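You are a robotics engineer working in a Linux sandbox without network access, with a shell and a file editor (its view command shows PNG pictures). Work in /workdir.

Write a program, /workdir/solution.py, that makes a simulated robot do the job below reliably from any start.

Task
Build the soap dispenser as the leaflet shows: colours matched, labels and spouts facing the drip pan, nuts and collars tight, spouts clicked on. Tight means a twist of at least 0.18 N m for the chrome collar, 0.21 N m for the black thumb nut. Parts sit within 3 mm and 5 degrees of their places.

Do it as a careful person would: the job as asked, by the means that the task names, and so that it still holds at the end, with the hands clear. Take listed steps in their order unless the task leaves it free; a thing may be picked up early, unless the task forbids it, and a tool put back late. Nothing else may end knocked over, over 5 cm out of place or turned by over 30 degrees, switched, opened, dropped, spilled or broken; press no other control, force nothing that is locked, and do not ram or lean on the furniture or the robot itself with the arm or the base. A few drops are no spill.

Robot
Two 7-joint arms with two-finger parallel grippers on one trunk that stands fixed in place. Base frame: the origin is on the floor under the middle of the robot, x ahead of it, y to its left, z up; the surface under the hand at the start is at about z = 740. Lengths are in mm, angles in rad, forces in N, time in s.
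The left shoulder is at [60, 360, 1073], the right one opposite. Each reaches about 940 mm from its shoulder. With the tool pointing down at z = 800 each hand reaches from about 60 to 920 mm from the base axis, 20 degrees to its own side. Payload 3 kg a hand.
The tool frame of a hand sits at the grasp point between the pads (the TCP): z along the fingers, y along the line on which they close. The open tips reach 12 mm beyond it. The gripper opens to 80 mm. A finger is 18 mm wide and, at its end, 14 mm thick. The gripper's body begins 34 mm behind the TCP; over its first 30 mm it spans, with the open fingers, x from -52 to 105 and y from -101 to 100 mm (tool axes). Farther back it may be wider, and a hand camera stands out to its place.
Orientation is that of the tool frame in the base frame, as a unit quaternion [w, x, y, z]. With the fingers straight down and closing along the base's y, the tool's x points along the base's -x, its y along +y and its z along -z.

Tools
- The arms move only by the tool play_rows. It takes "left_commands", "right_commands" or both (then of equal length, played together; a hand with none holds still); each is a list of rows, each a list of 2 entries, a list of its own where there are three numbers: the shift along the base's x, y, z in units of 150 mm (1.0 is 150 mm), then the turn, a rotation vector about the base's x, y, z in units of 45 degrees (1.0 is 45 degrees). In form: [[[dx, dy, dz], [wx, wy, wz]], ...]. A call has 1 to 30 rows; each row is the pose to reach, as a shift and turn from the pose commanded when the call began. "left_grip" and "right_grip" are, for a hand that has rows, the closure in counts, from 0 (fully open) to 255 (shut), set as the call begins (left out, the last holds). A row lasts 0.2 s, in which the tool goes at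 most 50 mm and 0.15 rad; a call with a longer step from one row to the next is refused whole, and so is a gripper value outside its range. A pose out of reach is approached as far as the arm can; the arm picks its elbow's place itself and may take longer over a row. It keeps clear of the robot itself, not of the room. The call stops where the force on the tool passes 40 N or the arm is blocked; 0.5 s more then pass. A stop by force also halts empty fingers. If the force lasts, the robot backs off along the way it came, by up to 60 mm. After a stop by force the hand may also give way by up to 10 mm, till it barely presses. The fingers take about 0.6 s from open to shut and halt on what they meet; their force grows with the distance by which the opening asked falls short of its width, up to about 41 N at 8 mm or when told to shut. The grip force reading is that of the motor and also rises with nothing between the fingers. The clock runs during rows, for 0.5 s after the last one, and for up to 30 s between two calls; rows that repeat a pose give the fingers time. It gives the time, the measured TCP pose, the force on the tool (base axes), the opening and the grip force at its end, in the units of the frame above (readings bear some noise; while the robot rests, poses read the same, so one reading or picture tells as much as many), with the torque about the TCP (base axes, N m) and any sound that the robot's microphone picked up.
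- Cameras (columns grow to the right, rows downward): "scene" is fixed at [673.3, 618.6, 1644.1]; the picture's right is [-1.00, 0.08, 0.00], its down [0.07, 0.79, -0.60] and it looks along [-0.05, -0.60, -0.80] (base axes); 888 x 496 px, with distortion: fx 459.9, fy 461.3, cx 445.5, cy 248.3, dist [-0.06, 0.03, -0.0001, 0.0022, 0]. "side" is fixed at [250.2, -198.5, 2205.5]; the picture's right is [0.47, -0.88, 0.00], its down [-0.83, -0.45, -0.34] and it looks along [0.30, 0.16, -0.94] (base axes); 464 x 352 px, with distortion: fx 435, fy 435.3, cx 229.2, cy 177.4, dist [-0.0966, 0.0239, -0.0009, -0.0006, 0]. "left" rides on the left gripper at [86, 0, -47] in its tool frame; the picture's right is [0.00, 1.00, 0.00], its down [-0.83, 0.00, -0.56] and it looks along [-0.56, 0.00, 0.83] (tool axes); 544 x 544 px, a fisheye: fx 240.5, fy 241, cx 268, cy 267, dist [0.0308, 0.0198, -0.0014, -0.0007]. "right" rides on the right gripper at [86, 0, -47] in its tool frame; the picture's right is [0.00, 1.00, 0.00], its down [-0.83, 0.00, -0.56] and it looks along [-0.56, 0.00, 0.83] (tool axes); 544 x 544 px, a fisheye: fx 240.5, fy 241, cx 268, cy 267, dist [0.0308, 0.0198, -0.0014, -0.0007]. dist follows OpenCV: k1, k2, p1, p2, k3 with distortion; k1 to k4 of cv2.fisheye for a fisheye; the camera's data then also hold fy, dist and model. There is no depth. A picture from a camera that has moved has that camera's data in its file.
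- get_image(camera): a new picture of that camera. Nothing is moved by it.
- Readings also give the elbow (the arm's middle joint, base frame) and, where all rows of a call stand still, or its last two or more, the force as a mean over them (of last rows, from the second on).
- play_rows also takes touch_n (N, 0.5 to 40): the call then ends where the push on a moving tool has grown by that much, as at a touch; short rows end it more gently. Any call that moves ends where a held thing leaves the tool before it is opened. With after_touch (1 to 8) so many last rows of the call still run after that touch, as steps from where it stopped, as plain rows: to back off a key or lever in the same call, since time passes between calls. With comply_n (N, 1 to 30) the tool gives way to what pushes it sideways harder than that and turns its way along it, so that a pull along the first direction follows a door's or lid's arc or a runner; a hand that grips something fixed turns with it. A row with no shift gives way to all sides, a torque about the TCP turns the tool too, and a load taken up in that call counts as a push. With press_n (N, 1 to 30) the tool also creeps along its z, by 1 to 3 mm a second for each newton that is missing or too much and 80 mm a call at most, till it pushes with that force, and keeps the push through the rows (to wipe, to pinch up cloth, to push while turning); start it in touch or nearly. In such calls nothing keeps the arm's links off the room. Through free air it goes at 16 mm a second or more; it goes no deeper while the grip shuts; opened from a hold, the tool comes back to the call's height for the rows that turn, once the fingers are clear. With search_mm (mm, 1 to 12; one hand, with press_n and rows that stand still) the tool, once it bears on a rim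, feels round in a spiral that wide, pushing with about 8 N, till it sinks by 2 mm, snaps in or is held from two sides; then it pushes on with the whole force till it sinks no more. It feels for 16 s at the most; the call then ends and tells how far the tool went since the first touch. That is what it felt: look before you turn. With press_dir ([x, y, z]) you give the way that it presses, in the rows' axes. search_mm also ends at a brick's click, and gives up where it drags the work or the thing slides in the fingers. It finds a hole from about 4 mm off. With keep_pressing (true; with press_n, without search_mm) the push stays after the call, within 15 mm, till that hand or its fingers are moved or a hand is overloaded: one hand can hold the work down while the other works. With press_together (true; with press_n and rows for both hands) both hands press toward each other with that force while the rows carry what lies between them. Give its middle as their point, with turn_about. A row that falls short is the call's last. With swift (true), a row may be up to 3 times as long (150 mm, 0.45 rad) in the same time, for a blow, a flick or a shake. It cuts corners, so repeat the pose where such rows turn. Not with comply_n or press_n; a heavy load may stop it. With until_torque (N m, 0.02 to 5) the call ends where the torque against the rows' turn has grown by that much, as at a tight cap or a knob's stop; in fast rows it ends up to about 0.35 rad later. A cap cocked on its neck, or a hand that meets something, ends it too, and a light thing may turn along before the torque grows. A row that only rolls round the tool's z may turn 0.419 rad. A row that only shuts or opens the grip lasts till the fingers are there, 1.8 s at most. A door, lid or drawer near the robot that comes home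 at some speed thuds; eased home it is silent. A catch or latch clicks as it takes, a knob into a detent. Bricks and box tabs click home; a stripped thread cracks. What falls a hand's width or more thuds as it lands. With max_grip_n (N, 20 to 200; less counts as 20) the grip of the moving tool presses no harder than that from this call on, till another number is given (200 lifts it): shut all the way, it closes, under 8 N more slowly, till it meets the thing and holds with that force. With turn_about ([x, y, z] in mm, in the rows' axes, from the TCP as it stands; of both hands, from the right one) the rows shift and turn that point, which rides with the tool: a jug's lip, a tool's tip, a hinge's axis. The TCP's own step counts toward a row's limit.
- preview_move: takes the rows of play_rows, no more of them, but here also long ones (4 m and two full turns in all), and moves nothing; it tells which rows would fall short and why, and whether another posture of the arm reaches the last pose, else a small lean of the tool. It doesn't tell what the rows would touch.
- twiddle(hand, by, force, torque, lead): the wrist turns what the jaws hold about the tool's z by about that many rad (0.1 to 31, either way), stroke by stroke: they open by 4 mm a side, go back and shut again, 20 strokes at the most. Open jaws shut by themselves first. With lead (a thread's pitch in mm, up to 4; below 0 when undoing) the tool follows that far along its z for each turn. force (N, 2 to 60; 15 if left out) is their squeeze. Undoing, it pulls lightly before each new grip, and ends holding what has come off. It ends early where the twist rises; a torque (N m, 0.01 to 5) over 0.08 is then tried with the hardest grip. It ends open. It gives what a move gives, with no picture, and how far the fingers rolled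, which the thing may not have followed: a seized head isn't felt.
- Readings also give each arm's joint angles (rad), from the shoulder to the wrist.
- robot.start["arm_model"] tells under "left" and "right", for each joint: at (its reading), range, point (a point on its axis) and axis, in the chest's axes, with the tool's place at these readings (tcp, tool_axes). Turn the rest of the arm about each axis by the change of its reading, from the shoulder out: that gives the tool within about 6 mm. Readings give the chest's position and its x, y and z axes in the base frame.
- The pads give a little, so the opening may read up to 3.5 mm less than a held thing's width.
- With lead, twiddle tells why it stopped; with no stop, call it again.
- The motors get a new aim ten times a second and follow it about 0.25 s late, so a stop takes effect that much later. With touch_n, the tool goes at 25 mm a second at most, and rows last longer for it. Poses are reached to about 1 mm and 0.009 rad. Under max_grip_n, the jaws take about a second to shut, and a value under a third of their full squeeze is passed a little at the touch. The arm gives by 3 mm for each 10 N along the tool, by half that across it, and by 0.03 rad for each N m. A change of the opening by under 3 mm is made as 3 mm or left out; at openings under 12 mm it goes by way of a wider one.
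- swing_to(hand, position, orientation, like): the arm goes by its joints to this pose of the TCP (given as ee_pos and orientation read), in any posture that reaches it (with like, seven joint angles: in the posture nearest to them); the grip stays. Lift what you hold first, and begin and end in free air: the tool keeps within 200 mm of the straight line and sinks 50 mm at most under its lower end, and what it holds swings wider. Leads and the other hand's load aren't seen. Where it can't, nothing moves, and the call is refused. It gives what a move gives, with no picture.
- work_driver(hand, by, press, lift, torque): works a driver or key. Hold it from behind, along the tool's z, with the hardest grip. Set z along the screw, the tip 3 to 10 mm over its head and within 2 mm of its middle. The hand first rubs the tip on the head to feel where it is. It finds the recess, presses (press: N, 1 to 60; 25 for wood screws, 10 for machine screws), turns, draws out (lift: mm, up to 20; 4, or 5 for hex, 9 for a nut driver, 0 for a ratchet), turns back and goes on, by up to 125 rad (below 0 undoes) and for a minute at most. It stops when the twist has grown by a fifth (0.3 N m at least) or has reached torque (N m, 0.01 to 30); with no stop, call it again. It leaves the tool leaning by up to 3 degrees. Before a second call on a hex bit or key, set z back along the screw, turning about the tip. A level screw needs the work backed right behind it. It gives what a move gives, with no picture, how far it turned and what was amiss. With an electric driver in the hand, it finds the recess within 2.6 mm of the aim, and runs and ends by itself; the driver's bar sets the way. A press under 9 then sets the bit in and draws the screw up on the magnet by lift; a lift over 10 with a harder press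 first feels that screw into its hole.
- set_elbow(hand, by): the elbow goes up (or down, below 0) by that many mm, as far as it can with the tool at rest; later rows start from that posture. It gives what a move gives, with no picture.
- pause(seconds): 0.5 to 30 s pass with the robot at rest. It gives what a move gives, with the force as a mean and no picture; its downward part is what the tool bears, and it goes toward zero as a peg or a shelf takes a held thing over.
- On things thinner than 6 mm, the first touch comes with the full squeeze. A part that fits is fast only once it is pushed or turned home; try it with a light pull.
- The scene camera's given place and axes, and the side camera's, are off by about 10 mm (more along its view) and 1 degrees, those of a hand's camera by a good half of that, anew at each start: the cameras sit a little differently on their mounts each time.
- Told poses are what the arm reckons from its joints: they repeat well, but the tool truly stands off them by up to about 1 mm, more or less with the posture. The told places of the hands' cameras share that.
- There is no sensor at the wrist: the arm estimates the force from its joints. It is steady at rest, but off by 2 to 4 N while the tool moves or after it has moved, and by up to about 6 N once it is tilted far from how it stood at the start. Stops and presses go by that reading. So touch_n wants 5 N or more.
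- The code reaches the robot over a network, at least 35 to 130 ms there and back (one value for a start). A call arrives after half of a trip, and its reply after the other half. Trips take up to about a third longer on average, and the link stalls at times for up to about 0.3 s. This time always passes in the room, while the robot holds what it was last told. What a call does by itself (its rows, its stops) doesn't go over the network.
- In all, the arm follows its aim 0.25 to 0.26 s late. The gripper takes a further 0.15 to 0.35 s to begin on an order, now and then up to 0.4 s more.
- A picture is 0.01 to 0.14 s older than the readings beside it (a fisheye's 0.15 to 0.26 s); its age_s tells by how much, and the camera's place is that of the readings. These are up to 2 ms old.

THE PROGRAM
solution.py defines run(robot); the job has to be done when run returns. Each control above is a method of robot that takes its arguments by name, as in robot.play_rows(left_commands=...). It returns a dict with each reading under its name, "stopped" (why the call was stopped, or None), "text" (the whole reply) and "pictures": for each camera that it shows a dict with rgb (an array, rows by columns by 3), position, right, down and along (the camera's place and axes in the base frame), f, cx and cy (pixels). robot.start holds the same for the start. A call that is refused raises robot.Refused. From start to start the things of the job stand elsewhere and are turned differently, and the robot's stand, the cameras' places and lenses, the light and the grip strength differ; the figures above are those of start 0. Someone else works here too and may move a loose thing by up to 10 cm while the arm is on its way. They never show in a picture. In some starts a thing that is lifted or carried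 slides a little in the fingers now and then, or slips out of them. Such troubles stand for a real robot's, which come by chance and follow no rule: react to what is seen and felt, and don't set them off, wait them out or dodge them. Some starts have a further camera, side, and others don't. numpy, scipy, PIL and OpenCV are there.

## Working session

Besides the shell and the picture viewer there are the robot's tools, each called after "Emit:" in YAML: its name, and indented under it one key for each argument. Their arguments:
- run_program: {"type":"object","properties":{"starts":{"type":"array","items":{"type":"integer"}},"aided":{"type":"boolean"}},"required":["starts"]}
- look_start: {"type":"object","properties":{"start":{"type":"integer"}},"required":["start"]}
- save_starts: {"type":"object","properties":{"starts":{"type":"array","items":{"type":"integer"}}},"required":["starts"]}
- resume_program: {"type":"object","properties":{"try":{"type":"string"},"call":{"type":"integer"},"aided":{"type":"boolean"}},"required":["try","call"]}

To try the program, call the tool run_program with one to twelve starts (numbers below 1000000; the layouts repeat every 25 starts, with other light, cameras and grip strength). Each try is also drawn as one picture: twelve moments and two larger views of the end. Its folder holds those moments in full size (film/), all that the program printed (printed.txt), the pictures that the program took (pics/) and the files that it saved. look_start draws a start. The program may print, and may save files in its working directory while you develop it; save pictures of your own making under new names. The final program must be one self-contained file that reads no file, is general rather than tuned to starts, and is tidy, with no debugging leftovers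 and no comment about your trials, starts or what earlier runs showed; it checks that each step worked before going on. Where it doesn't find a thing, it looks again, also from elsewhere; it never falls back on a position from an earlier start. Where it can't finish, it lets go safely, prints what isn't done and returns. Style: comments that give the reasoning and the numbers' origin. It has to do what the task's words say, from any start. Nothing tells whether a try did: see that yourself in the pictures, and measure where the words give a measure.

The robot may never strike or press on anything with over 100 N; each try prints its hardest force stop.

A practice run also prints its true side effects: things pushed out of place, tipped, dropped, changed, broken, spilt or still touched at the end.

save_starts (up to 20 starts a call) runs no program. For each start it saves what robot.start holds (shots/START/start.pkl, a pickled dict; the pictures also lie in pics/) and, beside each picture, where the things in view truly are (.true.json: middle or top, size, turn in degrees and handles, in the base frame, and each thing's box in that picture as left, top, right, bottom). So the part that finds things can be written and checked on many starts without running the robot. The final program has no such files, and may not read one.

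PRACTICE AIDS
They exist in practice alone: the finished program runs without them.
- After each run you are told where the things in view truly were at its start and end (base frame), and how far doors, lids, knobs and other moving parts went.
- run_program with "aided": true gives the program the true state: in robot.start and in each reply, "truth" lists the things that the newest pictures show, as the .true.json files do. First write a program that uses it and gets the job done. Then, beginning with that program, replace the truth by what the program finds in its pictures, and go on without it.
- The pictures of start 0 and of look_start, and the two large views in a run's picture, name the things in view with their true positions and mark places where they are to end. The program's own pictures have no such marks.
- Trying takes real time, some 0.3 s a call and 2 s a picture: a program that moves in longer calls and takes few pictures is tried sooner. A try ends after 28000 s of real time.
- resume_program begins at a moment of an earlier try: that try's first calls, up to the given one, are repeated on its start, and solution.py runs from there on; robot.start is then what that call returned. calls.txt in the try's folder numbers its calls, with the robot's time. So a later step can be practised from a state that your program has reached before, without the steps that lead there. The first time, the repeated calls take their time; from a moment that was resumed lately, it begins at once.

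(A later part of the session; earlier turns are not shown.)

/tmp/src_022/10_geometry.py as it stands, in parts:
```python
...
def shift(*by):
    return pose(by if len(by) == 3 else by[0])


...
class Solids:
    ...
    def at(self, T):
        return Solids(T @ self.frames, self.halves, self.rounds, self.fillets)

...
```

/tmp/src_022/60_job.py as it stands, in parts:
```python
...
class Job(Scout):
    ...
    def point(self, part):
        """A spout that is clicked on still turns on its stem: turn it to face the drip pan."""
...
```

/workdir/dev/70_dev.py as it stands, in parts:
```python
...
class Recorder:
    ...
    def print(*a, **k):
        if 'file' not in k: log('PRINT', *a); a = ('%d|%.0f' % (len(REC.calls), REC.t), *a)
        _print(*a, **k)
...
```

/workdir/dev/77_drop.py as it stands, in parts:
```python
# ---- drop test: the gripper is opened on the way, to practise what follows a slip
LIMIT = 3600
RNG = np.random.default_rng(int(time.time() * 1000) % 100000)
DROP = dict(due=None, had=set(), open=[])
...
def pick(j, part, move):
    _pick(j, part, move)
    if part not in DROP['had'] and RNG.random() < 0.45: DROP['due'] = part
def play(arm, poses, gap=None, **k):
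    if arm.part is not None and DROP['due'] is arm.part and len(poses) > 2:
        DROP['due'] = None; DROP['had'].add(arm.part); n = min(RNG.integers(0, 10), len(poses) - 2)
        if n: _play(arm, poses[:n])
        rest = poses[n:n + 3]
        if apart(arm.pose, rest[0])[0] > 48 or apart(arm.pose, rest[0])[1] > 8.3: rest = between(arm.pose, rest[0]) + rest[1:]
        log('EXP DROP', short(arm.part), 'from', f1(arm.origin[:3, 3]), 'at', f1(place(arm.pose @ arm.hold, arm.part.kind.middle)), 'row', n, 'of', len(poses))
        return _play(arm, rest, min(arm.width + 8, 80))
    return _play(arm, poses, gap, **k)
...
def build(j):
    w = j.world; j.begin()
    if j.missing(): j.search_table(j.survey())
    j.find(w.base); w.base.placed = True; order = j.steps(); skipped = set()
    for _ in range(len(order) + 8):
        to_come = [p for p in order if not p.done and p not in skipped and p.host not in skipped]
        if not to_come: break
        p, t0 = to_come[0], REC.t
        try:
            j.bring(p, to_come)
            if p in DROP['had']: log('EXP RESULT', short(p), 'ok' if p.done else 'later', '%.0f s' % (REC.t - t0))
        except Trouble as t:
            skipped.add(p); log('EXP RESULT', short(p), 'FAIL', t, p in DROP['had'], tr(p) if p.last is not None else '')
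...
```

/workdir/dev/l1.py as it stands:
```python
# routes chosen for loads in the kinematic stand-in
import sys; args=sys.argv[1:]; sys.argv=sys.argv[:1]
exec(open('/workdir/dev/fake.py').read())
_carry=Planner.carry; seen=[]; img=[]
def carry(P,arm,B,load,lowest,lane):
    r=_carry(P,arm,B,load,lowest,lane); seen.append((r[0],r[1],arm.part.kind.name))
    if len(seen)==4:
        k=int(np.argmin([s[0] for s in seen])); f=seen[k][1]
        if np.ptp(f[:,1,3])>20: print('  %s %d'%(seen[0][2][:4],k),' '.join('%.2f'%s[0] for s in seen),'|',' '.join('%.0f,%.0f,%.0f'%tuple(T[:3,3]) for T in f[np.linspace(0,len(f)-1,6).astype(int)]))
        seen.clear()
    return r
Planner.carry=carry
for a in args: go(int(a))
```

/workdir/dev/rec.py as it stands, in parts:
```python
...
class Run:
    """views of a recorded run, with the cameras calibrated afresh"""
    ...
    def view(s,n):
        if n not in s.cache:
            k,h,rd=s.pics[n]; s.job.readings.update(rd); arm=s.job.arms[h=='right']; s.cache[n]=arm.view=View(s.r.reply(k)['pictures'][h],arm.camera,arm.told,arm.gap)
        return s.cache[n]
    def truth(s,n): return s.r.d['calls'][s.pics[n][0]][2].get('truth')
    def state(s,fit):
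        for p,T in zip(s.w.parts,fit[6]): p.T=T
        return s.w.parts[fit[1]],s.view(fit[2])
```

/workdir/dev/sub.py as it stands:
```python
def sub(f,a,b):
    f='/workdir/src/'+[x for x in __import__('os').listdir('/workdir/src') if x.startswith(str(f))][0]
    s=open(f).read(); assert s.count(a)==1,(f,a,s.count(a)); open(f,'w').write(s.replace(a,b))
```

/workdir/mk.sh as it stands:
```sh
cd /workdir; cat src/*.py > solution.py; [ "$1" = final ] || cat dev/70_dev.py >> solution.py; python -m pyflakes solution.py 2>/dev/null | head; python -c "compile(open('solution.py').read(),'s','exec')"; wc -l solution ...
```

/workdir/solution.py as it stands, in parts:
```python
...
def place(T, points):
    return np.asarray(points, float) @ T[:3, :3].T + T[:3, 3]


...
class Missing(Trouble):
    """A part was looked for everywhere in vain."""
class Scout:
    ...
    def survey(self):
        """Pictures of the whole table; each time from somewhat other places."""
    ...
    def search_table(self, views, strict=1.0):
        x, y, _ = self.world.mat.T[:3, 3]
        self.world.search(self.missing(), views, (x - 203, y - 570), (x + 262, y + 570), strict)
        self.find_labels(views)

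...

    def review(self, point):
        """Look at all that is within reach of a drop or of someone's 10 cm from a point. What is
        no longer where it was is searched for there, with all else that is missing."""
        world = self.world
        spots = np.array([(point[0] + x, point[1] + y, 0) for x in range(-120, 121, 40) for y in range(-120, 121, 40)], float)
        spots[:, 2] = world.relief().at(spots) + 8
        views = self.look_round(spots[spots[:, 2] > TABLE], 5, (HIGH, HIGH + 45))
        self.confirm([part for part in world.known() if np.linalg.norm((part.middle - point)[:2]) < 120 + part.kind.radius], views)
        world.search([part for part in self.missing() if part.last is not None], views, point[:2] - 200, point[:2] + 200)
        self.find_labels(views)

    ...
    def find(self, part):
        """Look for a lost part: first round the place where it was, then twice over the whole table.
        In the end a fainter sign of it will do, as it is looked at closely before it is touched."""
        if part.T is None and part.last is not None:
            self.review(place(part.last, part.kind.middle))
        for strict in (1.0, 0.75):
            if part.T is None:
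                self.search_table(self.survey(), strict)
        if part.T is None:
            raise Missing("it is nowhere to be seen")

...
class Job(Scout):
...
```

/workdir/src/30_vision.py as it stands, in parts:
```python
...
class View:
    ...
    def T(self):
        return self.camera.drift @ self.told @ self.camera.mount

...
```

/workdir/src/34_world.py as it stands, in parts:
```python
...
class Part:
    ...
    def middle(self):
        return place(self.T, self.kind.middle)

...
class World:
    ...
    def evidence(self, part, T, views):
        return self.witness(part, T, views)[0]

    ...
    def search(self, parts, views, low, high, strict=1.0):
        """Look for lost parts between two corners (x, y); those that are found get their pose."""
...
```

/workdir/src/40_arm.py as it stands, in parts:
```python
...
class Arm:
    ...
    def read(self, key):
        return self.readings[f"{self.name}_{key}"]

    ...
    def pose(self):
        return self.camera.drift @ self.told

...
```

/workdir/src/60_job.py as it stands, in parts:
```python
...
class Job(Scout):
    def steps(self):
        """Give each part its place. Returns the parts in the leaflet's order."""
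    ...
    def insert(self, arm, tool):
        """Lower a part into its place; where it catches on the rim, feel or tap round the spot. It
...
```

```bash
cd /workdir && cat > /tmp/e6.py <<'EOF'
import sys; sys.path.insert(0,'dev')
from sub import sub
sub(40,'''            point[0] -= np.clip(point[0] - lane, 0, 3 * length * min(s, 1 - s))
''','''            # It bends into the lane by a radius of 60 mm or more, which the rows cut by 5 mm at most.
            point[0] -= max(point[0] - lane, 0) * np.prod(1 - np.exp(-length / 25 * np.array([s, 1 - s])))
''')
sub(50,'relief.at(points, 12) + 15 - points','relief.at(points, 15) + 15 - points')
EOF
python /tmp/e6.py && python dev/l1.py 5 | cut -c1-130 && cat > dev/n1.py <<'EOF'
# offline: search again for a dropped part in recorded pictures.  run part-index first last x y
exec(open('/workdir/dev/rec.py').read())
import sys
for a in sys.argv[1:]:
    run,name,first,last,x,y=a.split(':'); first,last,x,y=map(int,(first,last,x,y))
    R=Run(run); w=R.w; f=[f for f in R.fits if f[2]<=last][-1]; R.state(f); R.job.steps()
    for p in w.parts: p.placed=p.T is not None and (p is w.base or p.host is not None and p.host.T is not None and np.linalg.norm((p.host.T@p.on_host-p.T)[:3,3])<15)
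    part=[p for p in w.parts if name in p.name and p.T is None][0]; part.last=shift(x,y,850); views=[R.view(n) for n in range(first,last+1)]; t0=time.time()
    w.search([part],views,np.array([x,y])-200.,np.array([x,y])+200.,0.3)
    print(a,'None' if part.T is None else ('e%.2f'%w.evidence(part,part.T,part.views),part.middle.round(1).tolist(),part.T[:3,2].round(2).tolist()),'%.0fs'%(time.time()-t0),[(t['centre'],t['tilt']) for t in R.truth(last) if name in t['name']],flush=True)
EOF
for k in 101:167 106:165 105:221 106:686; do IFS=: read s a <<<$k; echo $s $(awk -F'|' -v a=$a '$1>a' runs/024_start$s/log.txt | grep -m1 -o 'pic [0-9]*'); done
```

```text
  pan 3 0.12 0.12 0.12 0.12 | 589,-85,798 602,-81,798 629,-75,798 640,-70,803 665,-64,803 692,-60,803
  grid 3 0.20 0.20 0.20 0.14 | 628,-320,806 639,-268,806 639,-214,806 639,-150,806 656,-97,814 714,-60,817
  tile 3 0.34 0.35 0.33 0.28 | 623,286,834 639,225,884 638,161,884 641,98,884 674,36,836 744,12,829
  tile 3 0.23 0.23 0.22 0.21 | 623,146,862 640,104,862 639,46,832 650,-8,830 689,-44,830 744,-60,830
  tile 3 0.27 0.27 0.26 0.24 | 623,216,884 638,138,884 638,58,848 639,-22,826 660,-98,826 744,-132,826
  bar 3 0.75 0.53 0.51 0.47 | 869,-96,885 690,-102,902 643,-111,902 640,-120,918 643,-129,899 630,-138,807
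  flas 3 0.58 0.49 0.42 0.40 | 747,226,955 685,202,958 644,147,958 647,85,937 705,33,886 780,14,886
  flas 3 0.49 0.40 0.32 0.22 | 683,167,856 644,111,859 640,47,874 662,-23,883 721,-48,887 784,-61,887
  flas 3 0.91 0.58 0.39 0.36 | 851,147,888 758,133,888 663,92,888 640,-8,897 682,-98,972 781,-131,973
  bar 3 0.39 0.39 0.38 0.35 | 627,-174,817 641,-134,838 651,-91,856 693,-73,899 738,-65,899 784,-60,902
  nut 3 0.28 0.24 0.24 0.23 | 669,350,787 641,277,792 639,205,792 644,136,792 698,89,886 784,70,903
  nut 3 0.41 0.33 0.28 0.21 | 674,235,790 640,146,790 638,37,790 639,-61,790 675,-157,860 781,-191,906
  pump 3 0.91 0.58 0.55 0.54 | 857,-290,973 755,-274,973 656,-225,973 639,-127,973 676,-26,973 783,11,1005
  pump 3 0.91 0.58 0.55 0.55 | 857,-345,973 758,-330,973 659,-286,973 639,-192,973 679,-96,973 783,-61,1005
  pump 3 0.91 0.59 0.55 0.55 | 857,-400,973 764,-387,973 668,-349,973 640,-253,973 683,-165,973 783,-132,1005
  coll 3 0.41 0.30 0.26 0.26 | 732,357,781 652,305,791 639,205,791 642,102,809 695,36,921 783,13,938
  coll 3 0.37 0.35 0.32 0.27 | 589,208,789 632,148,789 638,78,789 643,7,827 693,-43,915 784,-60,937
  coll 3 0.24 0.24 0.20 0.17 | 773,151,845 730,144,845 679,128,815 649,101,790 641,49,790 635,-14,790
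  coll 3 0.43 0.43 0.40 0.31 | 635,-14,780 641,-52,780 641,-84,808 671,-115,878 721,-125,928 784,-132,937
  spou 3 0.50 0.29 0.23 0.21 | 773,-505,775 650,-446,783 638,-311,783 638,-175,783 654,-41,853 783,12,940
  spou 3 0.52 0.41 0.28 0.24 | 725,-277,782 660,-244,782 640,-184,782 646,-122,813 697,-77,908 784,-60,939
  spou 3 0.33 0.33 0.30 0.14 | 750,-407,821 663,-372,793 639,-272,793 638,-166,793 639,-60,793 646,46,793
  spou 3 0.52 0.51 0.44 0.31 | 647,46,787 641,-5,787 639,-58,827 659,-103,883 719,-122,931 784,-132,939
5 t 1095 calls 535 cpu 47 (9.2, 31, ['fit_in', 'advance']) barR* flaL* colL* spoR*
101 pic 48
106 pic 56
105 pic 63
106 pic 257
```

```bash
cd /workdir && cat > /tmp/e7.py <<'EOF'
import sys; sys.path.insert(0,'dev')
from sub import sub
sub(50,'''        k = np.arange(len(fine))
        need = (need - 14 * np.maximum(np.abs(k[:, None] - k) - 4, 0)).max(1)
        need[0], need[-1] = max(need[0], arm.pose[2, 3]), max(need[-1], B[2, 3])
        need = np.minimum(np.maximum.accumulate(need), np.maximum.accumulate(need[::-1])[::-1])
''','''        k = np.arange(len(fine))
        need = np.max([(need - 14 * np.maximum(np.abs(k[:, None] - k) - 4, 0)).max(1), arm.pose[2, 3] - 14 * k, B[2, 3] - 14 * k[::-1]], axis=0)
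''')
EOF
python /tmp/e7.py && python dev/l1.py 5 | cut -c1-130 | grep -E 'pump|flas|calls|STEP|REACH' & python dev/n1.py 024_start120:nut:144:148:783:-90 024_start101:'orange tile':44:48:748:-60 024_start106:'green tile':52:56:748:12; wait
```

```text
024_start120:nut:144:148:783:-90 ('e0.20', [723.6, 51.8, 785.4], [-0.95, -0.32, -0.0]) 4s []
024_start101:orange tile:44:48:748:-60 ('e0.45', [639.6, 129.1, 762.0], [0.0, 0.0, 1.0]) 5s []
024_start106:green tile:52:56:748:12 ('e0.35', [684.7, 153.3, 762.0], [0.0, 0.0, 1.0]) 4s []
  flas 3 0.58 0.48 0.42 0.40 | 747,226,955 685,202,958 644,147,958 647,85,937 705,33,886 780,14,886
  flas 3 0.49 0.40 0.32 0.22 | 683,167,856 644,111,859 640,47,874 662,-23,883 721,-48,887 784,-61,887
  flas 3 0.91 0.58 0.39 0.36 | 851,147,888 758,133,888 663,92,884 640,-8,897 682,-98,972 781,-131,973
  pump 3 0.91 0.49 0.43 0.40 | 857,-290,973 755,-274,945 656,-225,886 639,-127,879 676,-26,946 783,11,1005
  pump 3 0.91 0.49 0.44 0.40 | 857,-345,973 758,-330,945 659,-286,898 639,-192,879 679,-96,946 783,-61,1005
  pump 3 0.91 0.50 0.44 0.41 | 857,-400,973 764,-387,959 668,-349,879 640,-253,879 683,-165,960 783,-132,1005
5 t 1097 calls 535 cpu 56 (9.2, 31, ['fit_in', 'advance']) barR* flaL* colL* spoR*
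```

```bash
cd /workdir && cat > /tmp/e8.py <<'EOF'
import sys; sys.path.insert(0,'dev')
from sub import sub
sub(55,'''    def review(self, point):''','''    def review(self, point, strict=1.0):''')
sub(55,'views, point[:2] - 200, point[:2] + 200)','views, point[:2] - 200, point[:2] + 200, strict)')
sub(55,'''        """Look for a lost part: first round the place where it was, then twice over the whole table.
        In the end a fainter sign of it will do, as it is looked at closely before it is touched."""
        if part.T is None and part.last is not None:
            self.review(place(part.last, part.kind.middle))
        for strict in (1.0, 0.75):
            if part.T is None:
                self.search_table(self.survey(), strict)
''','''        """Look for a lost part: first round the place where it was, then over the whole table. The
        second time a fainter sign of it will do, as it is looked at closely before it is touched."""
        for strict in (1.0, 0.7):
            if part.T is None and part.last is not None:
                self.review(place(part.last, part.kind.middle), strict)
            if part.T is None:
                self.search_table(self.survey(), strict)
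''')
s=open('dev/77_drop.py').read()
s=s.replace('LIMIT = 3600','LIMIT = 1500').replace("RNG.random() < 0.45","RNG.random() < {'pump': 1, 'flask': 0.5, 'tile': 0.5}.get(part.kind.name, 0)").replace("RNG.integers(0, 10)","RNG.integers(2, 11)").replace("poses[n:n + 3]","poses[n:n + 2]")
s=s.replace("order = j.steps();","order = [p for p in j.steps() if p.kind.name in ('flask', 'pump') or p is w.tiles[1]]; j.make_room = lambda to_come: None; j.rake = lambda *a: None;")
s+='''_bring, _find = Job.bring, Job.find
def find(j, part):
    if part in DROP['open']: raise Missing('gave up')
    try: _find(j, part)
    except Missing: DROP['open'].append(part); raise
Job.find = find
_next = Job.next_move
def next_move(j, part, *a):
    try: return _next(j, part, *a)
    except Trouble: DROP['open'].append(part); raise
Job.next_move = next_move
'''
open('dev/77_drop.py','w').write(s)
EOF
python /tmp/e8.py && bash mk.sh && cat dev/77_drop.py >> solution.py && python -c "import ast;ast.parse(open('solution.py').read())"; rm -rf runs/00* runs/01[0-6]* 2>/dev/null; du -sh runs
```

```text
2589 solution.py
7.8G	runs
```

Emit:
run_program:
  starts: [127,128,129,131,135,138,139,142]
  aided: true

```text
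start 127: the program ran to its end; ended at 785 s after 388 calls; force stops 0; side effects: none; picture: runs/025_start127/film.png
truly, at the start (base frame, mm): white drip pan middle [600.0, -23.0, 755.0], turned -101.0 degrees; steel grid middle [665.0, -323.0, 758.0], turned 82.0 degrees; green flask middle [855.0, 186.0, 803.0], turned 128.0 degrees; green name tile middle [628.0, 285.0, 762.0], turned -90.0 degrees; white pump middle [858.0, -290.0, 812.0], turned -90.0 degrees; orange flask middle [800.0, 312.0, 803.0], turned 163.0 degrees; orange name tile middle [628.0, 145.0, 762.0], turned -90.0 degrees; white pump middle [858.0, -345.0, 812.0], turned -90.0 degrees; purple flask middle [958.0, 297.0, 795.0], turned -84.0 degrees; purple name tile middle [628.0, 215.0, 762.0], turned -90.0 degrees; white pump middle [858.0, -400.0, 812.0], turned -90.0 degrees; steel locking bar middle [871.0, -60.0, 762.0], turned -90.0 degrees; chrome collar middle [773.0, 150.0, 757.0], turned -90.0 degrees; green spout middle [771.0, -359.0, 759.0], turned 38.0 degrees; chrome collar middle [692.0, 169.0, 757.0], turned -31.0 degrees; orange spout middle [750.0, -275.0, 759.0], turned -90.0 degrees
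truly, at the end (base frame, mm): white drip pan middle [574.0, -9.0, 752.0], turned -121.0 degrees; steel grid middle [665.0, -323.0, 758.0], turned 82.0 degrees; green flask middle [783.0, 12.0, 815.0], turned -89.0 degrees; green name tile middle [628.0, 285.0, 762.0], turned -90.0 degrees; white pump middle [783.0, 13.0, 841.0], turned -92.0 degrees; orange flask middle [783.0, -60.0, 815.0], turned -90.0 degrees; orange name tile middle [749.0, -60.0, 774.0], turned -90.0 degrees; white pump middle [783.0, -60.0, 841.0], turned -160.0 degrees; purple flask middle [783.0, -132.0, 815.0], turned -91.0 degrees; purple name tile middle [628.0, 215.0, 762.0], turned -90.0 degrees; white pump middle [784.0, -132.0, 841.0], turned -148.0 degrees; steel locking bar middle [871.0, -60.0, 762.0], turned -90.0 degrees; chrome collar middle [773.0, 150.0, 757.0], turned -90.0 degrees; green spout middle [771.0, -359.0, 759.0], turned 38.0 degrees; chrome collar middle [692.0, 169.0, 757.0], turned -31.0 degrees; orange spout middle [750.0, -275.0, 759.0], turned -90.0 degrees
189|344 purple flask: it does not go in
221|411 pump: it slipped out of the fingers
249|484 pump: it slipped out of the fingers
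293|578 pump: it slipped out of the fingers
343|687 pump: it slipped out of the fingers
388|785 Not done: bar, green tile, purple tile, pan, grid, green spout, orange spout, purple spout, nut, nut, collar, collar, collar.
t 785 calls 388 pics 91 wall 1614 cpu 112 MB 392

start 128: the program ran to its end; ended at 951 s after 433 calls; force stops 0; side effects: none; picture: runs/025_start128/film.png
truly, at the start (base frame, mm): white drip pan middle [617.0, 7.0, 755.0], turned -109.0 degrees; steel grid middle [671.0, -326.0, 758.0], turned 93.0 degrees; green flask middle [877.0, 272.0, 803.0], turned 53.0 degrees; green name tile middle [628.0, 285.0, 762.0], turned -90.0 degrees; white pump middle [858.0, -290.0, 812.0], turned -90.0 degrees; orange flask middle [760.0, 365.0, 795.0], turned 147.0 degrees; orange name tile middle [628.0, 145.0, 762.0], turned -90.0 degrees; white pump middle [858.0, -345.0, 812.0], turned -90.0 degrees; purple flask middle [951.0, 222.0, 795.0], turned -92.0 degrees; purple name tile middle [628.0, 215.0, 762.0], turned -90.0 degrees; white pump middle [858.0, -400.0, 812.0], turned -90.0 degrees; steel locking bar middle [871.0, -60.0, 762.0], turned -90.0 degrees; chrome collar middle [773.0, 150.0, 757.0], turned -90.0 degrees; green spout middle [788.0, -441.0, 759.0], turned -58.0 degrees; chrome collar middle [824.0, 168.0, 757.0], turned -177.0 degrees; orange spout middle [623.0, -155.0, 759.0], turned 13.0 degrees
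truly, at the end (base frame, mm): white drip pan middle [616.0, 3.0, 755.0], turned -109.0 degrees; steel grid middle [671.0, -326.0, 758.0], turned 93.0 degrees; green flask middle [783.0, 12.0, 815.0], turned -90.0 degrees; green name tile middle [628.0, 285.0, 762.0], turned -90.0 degrees; white pump middle [783.0, 12.0, 841.0], turned 149.0 degrees; orange flask middle [783.0, -60.0, 815.0], turned -90.0 degrees; orange name tile middle [748.0, -60.0, 774.0], turned -90.0 degrees; white pump middle [782.0, -60.0, 841.0], turned 75.0 degrees; purple flask middle [783.0, -132.0, 815.0], turned -89.0 degrees; purple name tile middle [628.0, 215.0, 762.0], turned -90.0 degrees; white pump middle [782.0, -132.0, 841.0], turned -133.0 degrees; steel locking bar middle [871.0, -60.0, 762.0], turned -90.0 degrees; chrome collar middle [773.0, 150.0, 757.0], turned -90.0 degrees; green spout middle [788.0, -441.0, 759.0], turned -58.0 degrees; chrome collar middle [824.0, 168.0, 757.0], turned -177.0 degrees; orange spout middle [692.0, 146.0, 759.0], turned 120.0 degrees
55|119 orange tile: it slipped out of the fingers
221|471 pump: it slipped out of the fingers
305|661 pump: it slipped out of the fingers
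374|811 pump: it slipped out of the fingers
433|951 Not done: bar, green tile, purple tile, pan, grid, green spout, orange spout, purple spout, nut, nut, collar, collar, collar.
t 951 calls 433 pics 105 wall 1685 cpu 137 MB 390

start 129: the program ran to its end; ended at 970 s after 491 calls; force stops 0; side effects: none; picture: runs/025_start129/film.png
truly, at the start (base frame, mm): white drip pan middle [623.0, -60.0, 755.0], turned -90.0 degrees; steel grid middle [628.0, -320.0, 758.0], turned -90.0 degrees; green flask middle [861.0, 160.0, 803.0], turned -92.0 degrees; green name tile middle [628.0, 285.0, 762.0], turned -90.0 degrees; white pump middle [858.0, -290.0, 812.0], turned -90.0 degrees; orange flask middle [807.0, 287.0, 803.0], turned -98.0 degrees; orange name tile middle [628.0, 145.0, 762.0], turned -90.0 degrees; white pump middle [858.0, -345.0, 812.0], turned -90.0 degrees; purple flask middle [932.0, 233.0, 800.0], turned -134.0 degrees; purple name tile middle [628.0, 215.0, 762.0], turned -90.0 degrees; white pump middle [858.0, -400.0, 812.0], turned -90.0 degrees; steel locking bar middle [871.0, -60.0, 762.0], turned -90.0 degrees; chrome collar middle [724.0, 179.0, 757.0], turned 170.0 degrees; green spout middle [844.0, -545.0, 751.0], turned 66.0 degrees; chrome collar middle [798.0, 156.0, 757.0], turned 50.0 degrees; orange spout middle [787.0, -271.0, 759.0], turned -49.0 degrees
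truly, at the end (base frame, mm): white drip pan middle [622.0, -60.0, 755.0], turned -90.0 degrees; steel grid middle [628.0, -320.0, 758.0], turned -90.0 degrees; green flask middle [782.0, 12.0, 815.0], turned -91.0 degrees; green name tile middle [627.0, 285.0, 762.0], turned -90.0 degrees; white pump middle [782.0, 13.0, 841.0], turned -122.0 degrees; orange flask middle [782.0, -60.0, 815.0], turned -89.0 degrees; orange name tile middle [748.0, -60.0, 774.0], turned -90.0 degrees; white pump middle [783.0, -61.0, 841.0], turned 129.0 degrees; purple flask middle [782.0, -132.0, 815.0], turned -90.0 degrees; purple name tile middle [627.0, 215.0, 762.0], turned -90.0 degrees; white pump middle [781.0, -132.0, 841.0], turned 160.0 degrees; steel locking bar middle [870.0, -60.0, 762.0], turned -90.0 degrees; chrome collar middle [723.0, 179.0, 757.0], turned 170.0 degrees; green spout middle [844.0, -545.0, 751.0], turned 66.0 degrees; chrome collar middle [797.0, 156.0, 757.0], turned 50.0 degrees; orange spout middle [790.0, -274.0, 759.0], turned -28.0 degrees
92|168 orange flask: it slipped out of the fingers
128|256 orange flask: the right hand did not get there (stopped in row 19 (right hand): the arm was blocked; the commanded pose is now the measured one)
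232|445 orange flask: it does not go in
306|592 pump: it slipped out of the fingers
350|680 pump: it slipped out of the fingers
399|787 pump: it slipped out of the fingers
491|970 Not done: bar, green tile, purple tile, pan, grid, green spout, orange spout, purple spout, nut, nut, collar, collar, collar.
t 970 calls 491 pics 122 wall 1814 cpu 136 MB 425

start 131: the program ran to its end; ended at 1503 s after 711 calls; force stops 0; side effects: none; picture: runs/025_start131/film.png
truly, at the start (base frame, mm): white drip pan middle [642.0, -59.0, 755.0], turned -91.0 degrees; steel grid middle [628.0, -320.0, 758.0], turned -90.0 degrees; green flask middle [659.0, 356.0, 795.0], turned -177.0 degrees; green name tile middle [628.0, 285.0, 762.0], turned -90.0 degrees; white pump middle [858.0, -290.0, 812.0], turned -90.0 degrees; orange flask middle [892.0, 297.0, 803.0], turned -176.0 degrees; orange name tile middle [628.0, 145.0, 762.0], turned -90.0 degrees; white pump middle [858.0, -345.0, 812.0], turned -90.0 degrees; purple flask middle [818.0, 144.0, 803.0], turned 140.0 degrees; purple name tile middle [628.0, 215.0, 762.0], turned -90.0 degrees; white pump middle [858.0, -400.0, 812.0], turned -90.0 degrees; steel locking bar middle [871.0, -60.0, 762.0], turned -90.0 degrees; chrome collar middle [822.0, 265.0, 757.0], turned 12.0 degrees; green spout middle [779.0, -429.0, 759.0], turned -106.0 degrees; chrome collar middle [705.0, 297.0, 757.0], turned 176.0 degrees; orange spout middle [749.0, -278.0, 759.0], turned 13.0 degrees
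truly, at the end (base frame, mm): white drip pan middle [642.0, -59.0, 755.0], turned -91.0 degrees; steel grid middle [628.0, -320.0, 758.0], turned -90.0 degrees; green flask middle [783.0, 12.0, 815.0], turned -91.0 degrees; green name tile middle [628.0, 285.0, 762.0], turned -90.0 degrees; white pump middle [693.0, -33.0, 768.0], turned 94.0 degrees; orange flask middle [783.0, -60.0, 815.0], turned -89.0 degrees; orange name tile middle [749.0, -60.0, 774.0], turned -90.0 degrees; white pump middle [858.0, -345.0, 812.0], turned -90.0 degrees; purple flask middle [783.0, -132.0, 815.0], turned -90.0 degrees; purple name tile middle [629.0, 215.0, 762.0], turned -90.0 degrees; white pump middle [858.0, -400.0, 812.0], turned -90.0 degrees; steel locking bar middle [871.0, -60.0, 762.0], turned -90.0 degrees; chrome collar middle [822.0, 265.0, 757.0], turned 12.0 degrees; green spout middle [779.0, -429.0, 759.0], turned -106.0 degrees; chrome collar middle [705.0, 298.0, 757.0], turned 176.0 degrees; orange spout middle [749.0, -278.0, 759.0], turned 13.0 degrees
82|182 green flask: it slipped out of the fingers
153|341 orange flask: it slipped out of the fingers
189|429 orange flask: the hand met something on its way down
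275|611 purple flask: it slipped out of the fingers
351|776 pump: it slipped out of the fingers
375|832 pump: it slipped out of the fingers
478|1036 pump: it is not where it was
550|1189 pump: it is not where it was
649|1378 pump: it is not where it was
:
       ~~~~~~~~~~~~^^^^^^^^^^^^^^^^^^^^^
  File "solution.py", line 2144, in advance
    self.find(part)
    ~~~~~~~~~^^^^^^
  File "solution.py", line 2632, in find
    try: _find(j, part)
         ~~~~~^^^^^^^^^
  File "solution.py", line 2050, in find
    self.search_table(self.survey(), strict)
                      ~~~~~~~~~~~^^
  File "solution.py", line 2543, in g
    r = f(*a, **k)
  File "solution.py", line 1914, in survey
    views.append(self.look(arm, T, 80))
                 ~~~~~~~~~^^^^^^^^^^^^
  File "solution.py", line 1902, in look
    arm.view = View(self.robot.get_image(camera=arm.name)["pictures"][arm.name], arm.camera, arm.told, arm.gap)
                    ~~~~~~~~~~~~~~~~~~~~^^^^^^^^^^^^^^^^^
  File "solution.py", line 2521, in call
    if s.t > LIMIT: raise RuntimeError('time limit')
                    ^^^^^^^^^^^^^^^^^^^^^^^^^^^^^^^^
RuntimeError: time limit

t 1503 calls 711 pics 239 wall 2438 cpu 262 MB 441

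start 135: the program ran to its end; ended at 1502 s after 682 calls; force stops 0; side effects: none; picture: runs/025_start135/film.png
truly, at the start (base frame, mm): white drip pan middle [623.0, -10.0, 755.0], turned -90.0 degrees; steel grid middle [629.0, -351.0, 758.0], turned 75.0 degrees; green flask middle [690.0, 231.0, 803.0], turned -108.0 degrees; green name tile middle [628.0, 335.0, 762.0], turned -90.0 degrees; white pump middle [858.0, -240.0, 812.0], turned -90.0 degrees; orange flask middle [884.0, 340.0, 803.0], turned -174.0 degrees; orange name tile middle [628.0, 195.0, 762.0], turned -90.0 degrees; white pump middle [858.0, -295.0, 812.0], turned -90.0 degrees; purple flask middle [872.0, 186.0, 803.0], turned -144.0 degrees; purple name tile middle [628.0, 265.0, 762.0], turned -90.0 degrees; white pump middle [858.0, -350.0, 812.0], turned -90.0 degrees; steel locking bar middle [871.0, -10.0, 762.0], turned -90.0 degrees; chrome collar middle [578.0, 239.0, 754.0], turned 143.0 degrees; green spout middle [861.0, -426.0, 751.0], turned 21.0 degrees; chrome collar middle [819.0, 265.0, 757.0], turned -145.0 degrees; orange spout middle [790.0, -218.0, 759.0], turned -177.0 degrees
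truly, at the end (base frame, mm): white drip pan middle [622.0, -10.0, 755.0], turned -90.0 degrees; steel grid middle [629.0, -351.0, 758.0], turned 75.0 degrees; green flask middle [770.0, 53.0, 818.0], turned -97.0 degrees; green name tile middle [628.0, 335.0, 762.0], turned -90.0 degrees; white pump middle [662.0, -9.0, 780.0], turned 66.0 degrees; orange flask middle [762.0, -19.0, 818.0], turned -97.0 degrees; orange name tile middle [726.0, -14.0, 781.0], turned -97.0 degrees; white pump middle [858.0, -295.0, 812.0], turned -90.0 degrees; purple flask middle [754.0, -90.0, 818.0], turned -97.0 degrees; purple name tile middle [628.0, 265.0, 762.0], turned -90.0 degrees; white pump middle [858.0, -350.0, 812.0], turned -90.0 degrees; steel locking bar middle [871.0, -10.0, 762.0], turned -90.0 degrees; chrome collar middle [578.0, 239.0, 754.0], turned 143.0 degrees; green spout middle [861.0, -426.0, 751.0], turned 21.0 degrees; chrome collar middle [819.0, 265.0, 757.0], turned -145.0 degrees; orange spout middle [790.0, -218.0, 759.0], turned -177.0 degrees
54|111 orange tile: it slipped out of the fingers
92|176 green flask: it slipped out of the fingers
140|274 orange flask: it slipped out of the fingers
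196|380 pump: it slipped out of the fingers
270|542 pump: the jaws shut to 0.0 mm, not 8
332|674 pump: it is not where it was
391|795 pump: it is not where it was
419|882 pump: it slipped out of the fingers
443|965 pump: it is not where it was
497|1098 orange flask: it is not where it was
546|1212 orange flask: it is not where it was
638|1399 orange flask: it is not where it was
ound(spots[spots[:, 2] > TABLE], 5, (HIGH, HIGH + 45))
  File "solution.py", line 1988, in look_round
    return [self.look(arm, T, 80) for _, _, arm, T in sorted(chosen, key=lambda c: (c[2] is not chosen[0][2], c[2].twist(c[3])))]
            ~~~~~~~~~^^^^^^^^^^^^
  File "solution.py", line 1901, in look
    self.travel(arm, T, gap, rest=2)
    ~~~~~~~~~~~^^^^^^^^^^^^^^^^^^^^^
  File "solution.py", line 1875, in travel
    stopped = arm.play(rows + [T] * rest, gap)
  File "solution.py", line 2611, in play
    return _play(arm, poses, gap, **k)
  File "solution.py", line 2543, in g
    r = f(*a, **k)
  File "solution.py", line 1434, in play
    reply = self.robot.play_rows(**{self.name + "_commands": rows}, **options)
  File "solution.py", line 2521, in call
    if s.t > LIMIT: raise RuntimeError('time limit')
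                    ^^^^^^^^^^^^^^^^^^^^^^^^^^^^^^^^
RuntimeError: time limit

t 1502 calls 682 pics 250 wall 2469 cpu 337 MB 502

start 138: the program ran to its end; ended at 1012 s after 471 calls; force stops 0; side effects: none; picture: runs/025_start138/film.png
truly, at the start (base frame, mm): white drip pan middle [623.0, -10.0, 755.0], turned -90.0 degrees; steel grid middle [645.0, -393.0, 758.0], turned -167.0 degrees; green flask middle [836.0, 202.0, 803.0], turned -151.0 degrees; green name tile middle [628.0, 335.0, 762.0], turned -90.0 degrees; white pump middle [858.0, -240.0, 812.0], turned -90.0 degrees; orange flask middle [845.0, 281.0, 803.0], turned -158.0 degrees; orange name tile middle [628.0, 195.0, 762.0], turned -90.0 degrees; white pump middle [858.0, -295.0, 812.0], turned -90.0 degrees; purple flask middle [941.0, 314.0, 799.0], turned -29.0 degrees; purple name tile middle [628.0, 265.0, 762.0], turned -90.0 degrees; white pump middle [858.0, -350.0, 812.0], turned -90.0 degrees; steel locking bar middle [871.0, -10.0, 762.0], turned -90.0 degrees; chrome collar middle [583.0, 267.0, 756.0], turned 108.0 degrees; green spout middle [728.0, -492.0, 751.0], turned -17.0 degrees; chrome collar middle [750.0, 276.0, 757.0], turned 172.0 degrees; orange spout middle [731.0, -212.0, 759.0], turned 126.0 degrees
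truly, at the end (base frame, mm): white drip pan middle [623.0, -10.0, 755.0], turned -90.0 degrees; steel grid middle [645.0, -393.0, 758.0], turned -167.0 degrees; green flask middle [783.0, 62.0, 815.0], turned -90.0 degrees; green name tile middle [628.0, 335.0, 762.0], turned -90.0 degrees; white pump middle [784.0, 62.0, 841.0], turned 178.0 degrees; orange flask middle [783.0, -11.0, 815.0], turned -90.0 degrees; orange name tile middle [748.0, -10.0, 774.0], turned -90.0 degrees; white pump middle [783.0, -10.0, 841.0], turned 82.0 degrees; purple flask middle [783.0, -82.0, 815.0], turned -90.0 degrees; purple name tile middle [628.0, 265.0, 762.0], turned -90.0 degrees; white pump middle [783.0, -82.0, 841.0], turned 61.0 degrees; steel locking bar middle [871.0, -5.0, 762.0], turned -90.0 degrees; chrome collar middle [583.0, 266.0, 755.0], turned 107.0 degrees; green spout middle [728.0, -492.0, 751.0], turned -17.0 degrees; chrome collar middle [750.0, 276.0, 757.0], turned 172.0 degrees; orange spout middle [732.0, -209.0, 759.0], turned 125.0 degrees
67|134 green flask: it slipped out of the fingers
158|347 orange flask: it slipped out of the fingers
252|548 purple flask: it slipped out of the fingers
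294|635 pump: it slipped out of the fingers
337|722 pump: it slipped out of the fingers
403|866 pump: it slipped out of the fingers
432|931 pump: it slipped out of the fingers
471|1012 Not done: bar, green tile, purple tile, pan, grid, green spout, orange spout, purple spout, nut, nut, collar, collar, collar.
t 1012 calls 471 pics 124 wall 1784 cpu 172 MB 394

start 139: the program ran to its end; ended at 1501 s after 689 calls; force stops 0; side effects: none; picture: runs/025_start139/film.png
truly, at the start (base frame, mm): white drip pan middle [634.0, -10.0, 755.0], turned -91.0 degrees; steel grid middle [631.0, -290.0, 758.0], turned 86.0 degrees; green flask middle [610.0, 367.0, 795.0], turned -67.0 degrees; green name tile middle [628.0, 285.0, 762.0], turned -90.0 degrees; white pump middle [858.0, -290.0, 812.0], turned -90.0 degrees; orange flask middle [898.0, 291.0, 803.0], turned -136.0 degrees; orange name tile middle [628.0, 145.0, 762.0], turned -90.0 degrees; white pump middle [858.0, -345.0, 812.0], turned -90.0 degrees; purple flask middle [865.0, 133.0, 803.0], turned -166.0 degrees; purple name tile middle [628.0, 215.0, 762.0], turned -90.0 degrees; white pump middle [858.0, -400.0, 812.0], turned -90.0 degrees; steel locking bar middle [871.0, -60.0, 762.0], turned -90.0 degrees; chrome collar middle [708.0, 214.0, 757.0], turned 56.0 degrees; green spout middle [772.0, -502.0, 751.0], turned 167.0 degrees; chrome collar middle [790.0, 212.0, 757.0], turned -78.0 degrees; orange spout middle [803.0, -289.0, 759.0], turned -1.0 degrees
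truly, at the end (base frame, mm): white drip pan middle [632.0, -11.0, 755.0], turned -92.0 degrees; steel grid middle [631.0, -290.0, 758.0], turned 86.0 degrees; green flask middle [783.0, 12.0, 815.0], turned -90.0 degrees; green name tile middle [628.0, 285.0, 762.0], turned -90.0 degrees; white pump middle [783.0, 13.0, 841.0], turned -174.0 degrees; orange flask middle [783.0, -60.0, 815.0], turned -91.0 degrees; orange name tile middle [748.0, -60.0, 774.0], turned -90.0 degrees; white pump middle [636.0, -175.0, 768.0], turned -19.0 degrees; purple flask middle [783.0, -132.0, 815.0], turned -90.0 degrees; purple name tile middle [628.0, 215.0, 762.0], turned -90.0 degrees; white pump middle [858.0, -400.0, 812.0], turned -90.0 degrees; steel locking bar middle [871.0, -60.0, 762.0], turned -90.0 degrees; chrome collar middle [635.0, -157.0, 757.0], turned -16.0 degrees; green spout middle [772.0, -502.0, 751.0], turned 167.0 degrees; chrome collar middle [790.0, 212.0, 757.0], turned -78.0 degrees; orange spout middle [803.0, -289.0, 759.0], turned -1.0 degrees
114|238 purple flask: it slipped out of the fingers
153|321 pump: it slipped out of the fingers
294|645 pump: it slipped out of the fingers
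366|807 pump: it is not where it was
476|1028 pump: it is not where it was
542|1175 pump: it is not where it was
570|1246 pump: the jaws shut to 0.0 mm, not 8
684|1489 pump: it is not where it was
in find
    self.review(place(part.last, part.kind.middle), strict)
    ~~~~~~~~~~~^^^^^^^^^^^^^^^^^^^^^^^^^^^^^^^^^^^^^^^^^^^^
  File "solution.py", line 2543, in g
    r = f(*a, **k)
  File "solution.py", line 1996, in review
    views = self.look_round(spots[spots[:, 2] > TABLE], 5, (HIGH, HIGH + 45))
  File "solution.py", line 1988, in look_round
    return [self.look(arm, T, 80) for _, _, arm, T in sorted(chosen, key=lambda c: (c[2] is not chosen[0][2], c[2].twist(c[3])))]
            ~~~~~~~~~^^^^^^^^^^^^
  File "solution.py", line 1902, in look
    arm.view = View(self.robot.get_image(camera=arm.name)["pictures"][arm.name], arm.camera, arm.told, arm.gap)
                    ~~~~~~~~~~~~~~~~~~~~^^^^^^^^^^^^^^^^^
  File "solution.py", line 2521, in call
    if s.t > LIMIT: raise RuntimeError('time limit')
                    ^^^^^^^^^^^^^^^^^^^^^^^^^^^^^^^^
RuntimeError: time limit

t 1500 calls 689 pics 229 wall 2418 cpu 238 MB 464

start 142: the program ran to its end; ended at 745 s after 358 calls; force stops 0; side effects: none; picture: runs/025_start142/film.png
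truly, at the start (base frame, mm): white drip pan middle [617.0, -26.0, 755.0], turned 86.0 degrees; steel grid middle [677.0, -446.0, 758.0], turned 101.0 degrees; green flask middle [681.0, 213.0, 803.0], turned 68.0 degrees; green name tile middle [628.0, 285.0, 762.0], turned -90.0 degrees; white pump middle [858.0, -290.0, 812.0], turned -90.0 degrees; orange flask middle [682.0, 303.0, 803.0], turned 83.0 degrees; orange name tile middle [628.0, 145.0, 762.0], turned -90.0 degrees; white pump middle [858.0, -345.0, 812.0], turned -90.0 degrees; purple flask middle [942.0, 256.0, 799.0], turned -144.0 degrees; purple name tile middle [628.0, 215.0, 762.0], turned -90.0 degrees; white pump middle [858.0, -400.0, 812.0], turned -90.0 degrees; steel locking bar middle [871.0, -60.0, 762.0], turned -90.0 degrees; chrome collar middle [589.0, 148.0, 757.0], turned -79.0 degrees; green spout middle [834.0, -502.0, 751.0], turned -14.0 degrees; chrome collar middle [770.0, 264.0, 757.0], turned 18.0 degrees; orange spout middle [750.0, -275.0, 759.0], turned -90.0 degrees
truly, at the end (base frame, mm): white drip pan middle [617.0, -26.0, 755.0], turned 85.0 degrees; steel grid middle [677.0, -446.0, 758.0], turned 101.0 degrees; green flask middle [783.0, 12.0, 815.0], turned -91.0 degrees; green name tile middle [628.0, 285.0, 762.0], turned -90.0 degrees; white pump middle [783.0, 12.0, 841.0], turned 83.0 degrees; orange flask middle [783.0, -60.0, 815.0], turned -89.0 degrees; orange name tile middle [749.0, -60.0, 774.0], turned -90.0 degrees; white pump middle [783.0, -59.0, 841.0], turned 75.0 degrees; purple flask middle [783.0, -132.0, 815.0], turned -90.0 degrees; purple name tile middle [628.0, 215.0, 762.0], turned -90.0 degrees; white pump middle [783.0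, -132.0, 841.0], turned 179.0 degrees; steel locking bar middle [871.0, -60.0, 762.0], turned -90.0 degrees; chrome collar middle [589.0, 148.0, 757.0], turned -79.0 degrees; green spout middle [834.0, -502.0, 751.0], turned -14.0 degrees; chrome collar middle [770.0, 264.0, 757.0], turned 18.0 degrees; orange spout middle [750.0, -275.0, 759.0], turned -90.0 degrees
69|136 green flask: it slipped out of the fingers
182|382 purple flask: it slipped out of the fingers
222|456 pump: it slipped out of the fingers
270|557 pump: it slipped out of the fingers
321|670 pump: it slipped out of the fingers
358|745 Not done: bar, green tile, purple tile, pan, grid, green spout, orange spout, purple spout, nut, nut, collar, collar, collar.
t 745 calls 358 pics 94 wall 1417 cpu 115 MB 390
```

```bash
cd /workdir && bash mk.sh && ls runs | tail -20 && wc -c src/*.py
```

```text
2589 solution.py
024_start101
024_start102
024_start103
024_start105
024_start106
024_start108
024_start111
024_start114
024_start116
024_start117
024_start120
024_start124
025_start127
025_start128
025_start129
025_start131
025_start135
025_start138
025_start139
025_start142
 10930 src/10_geometry.py
 11777 src/20_parts.py
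 12798 src/30_vision.py
  7711 src/32_search.py
 24925 src/34_world.py
 10223 src/40_arm.py
 24812 src/50_plan.py
 13757 src/55_scout.py
 22848 src/60_job.py
139781 total
```

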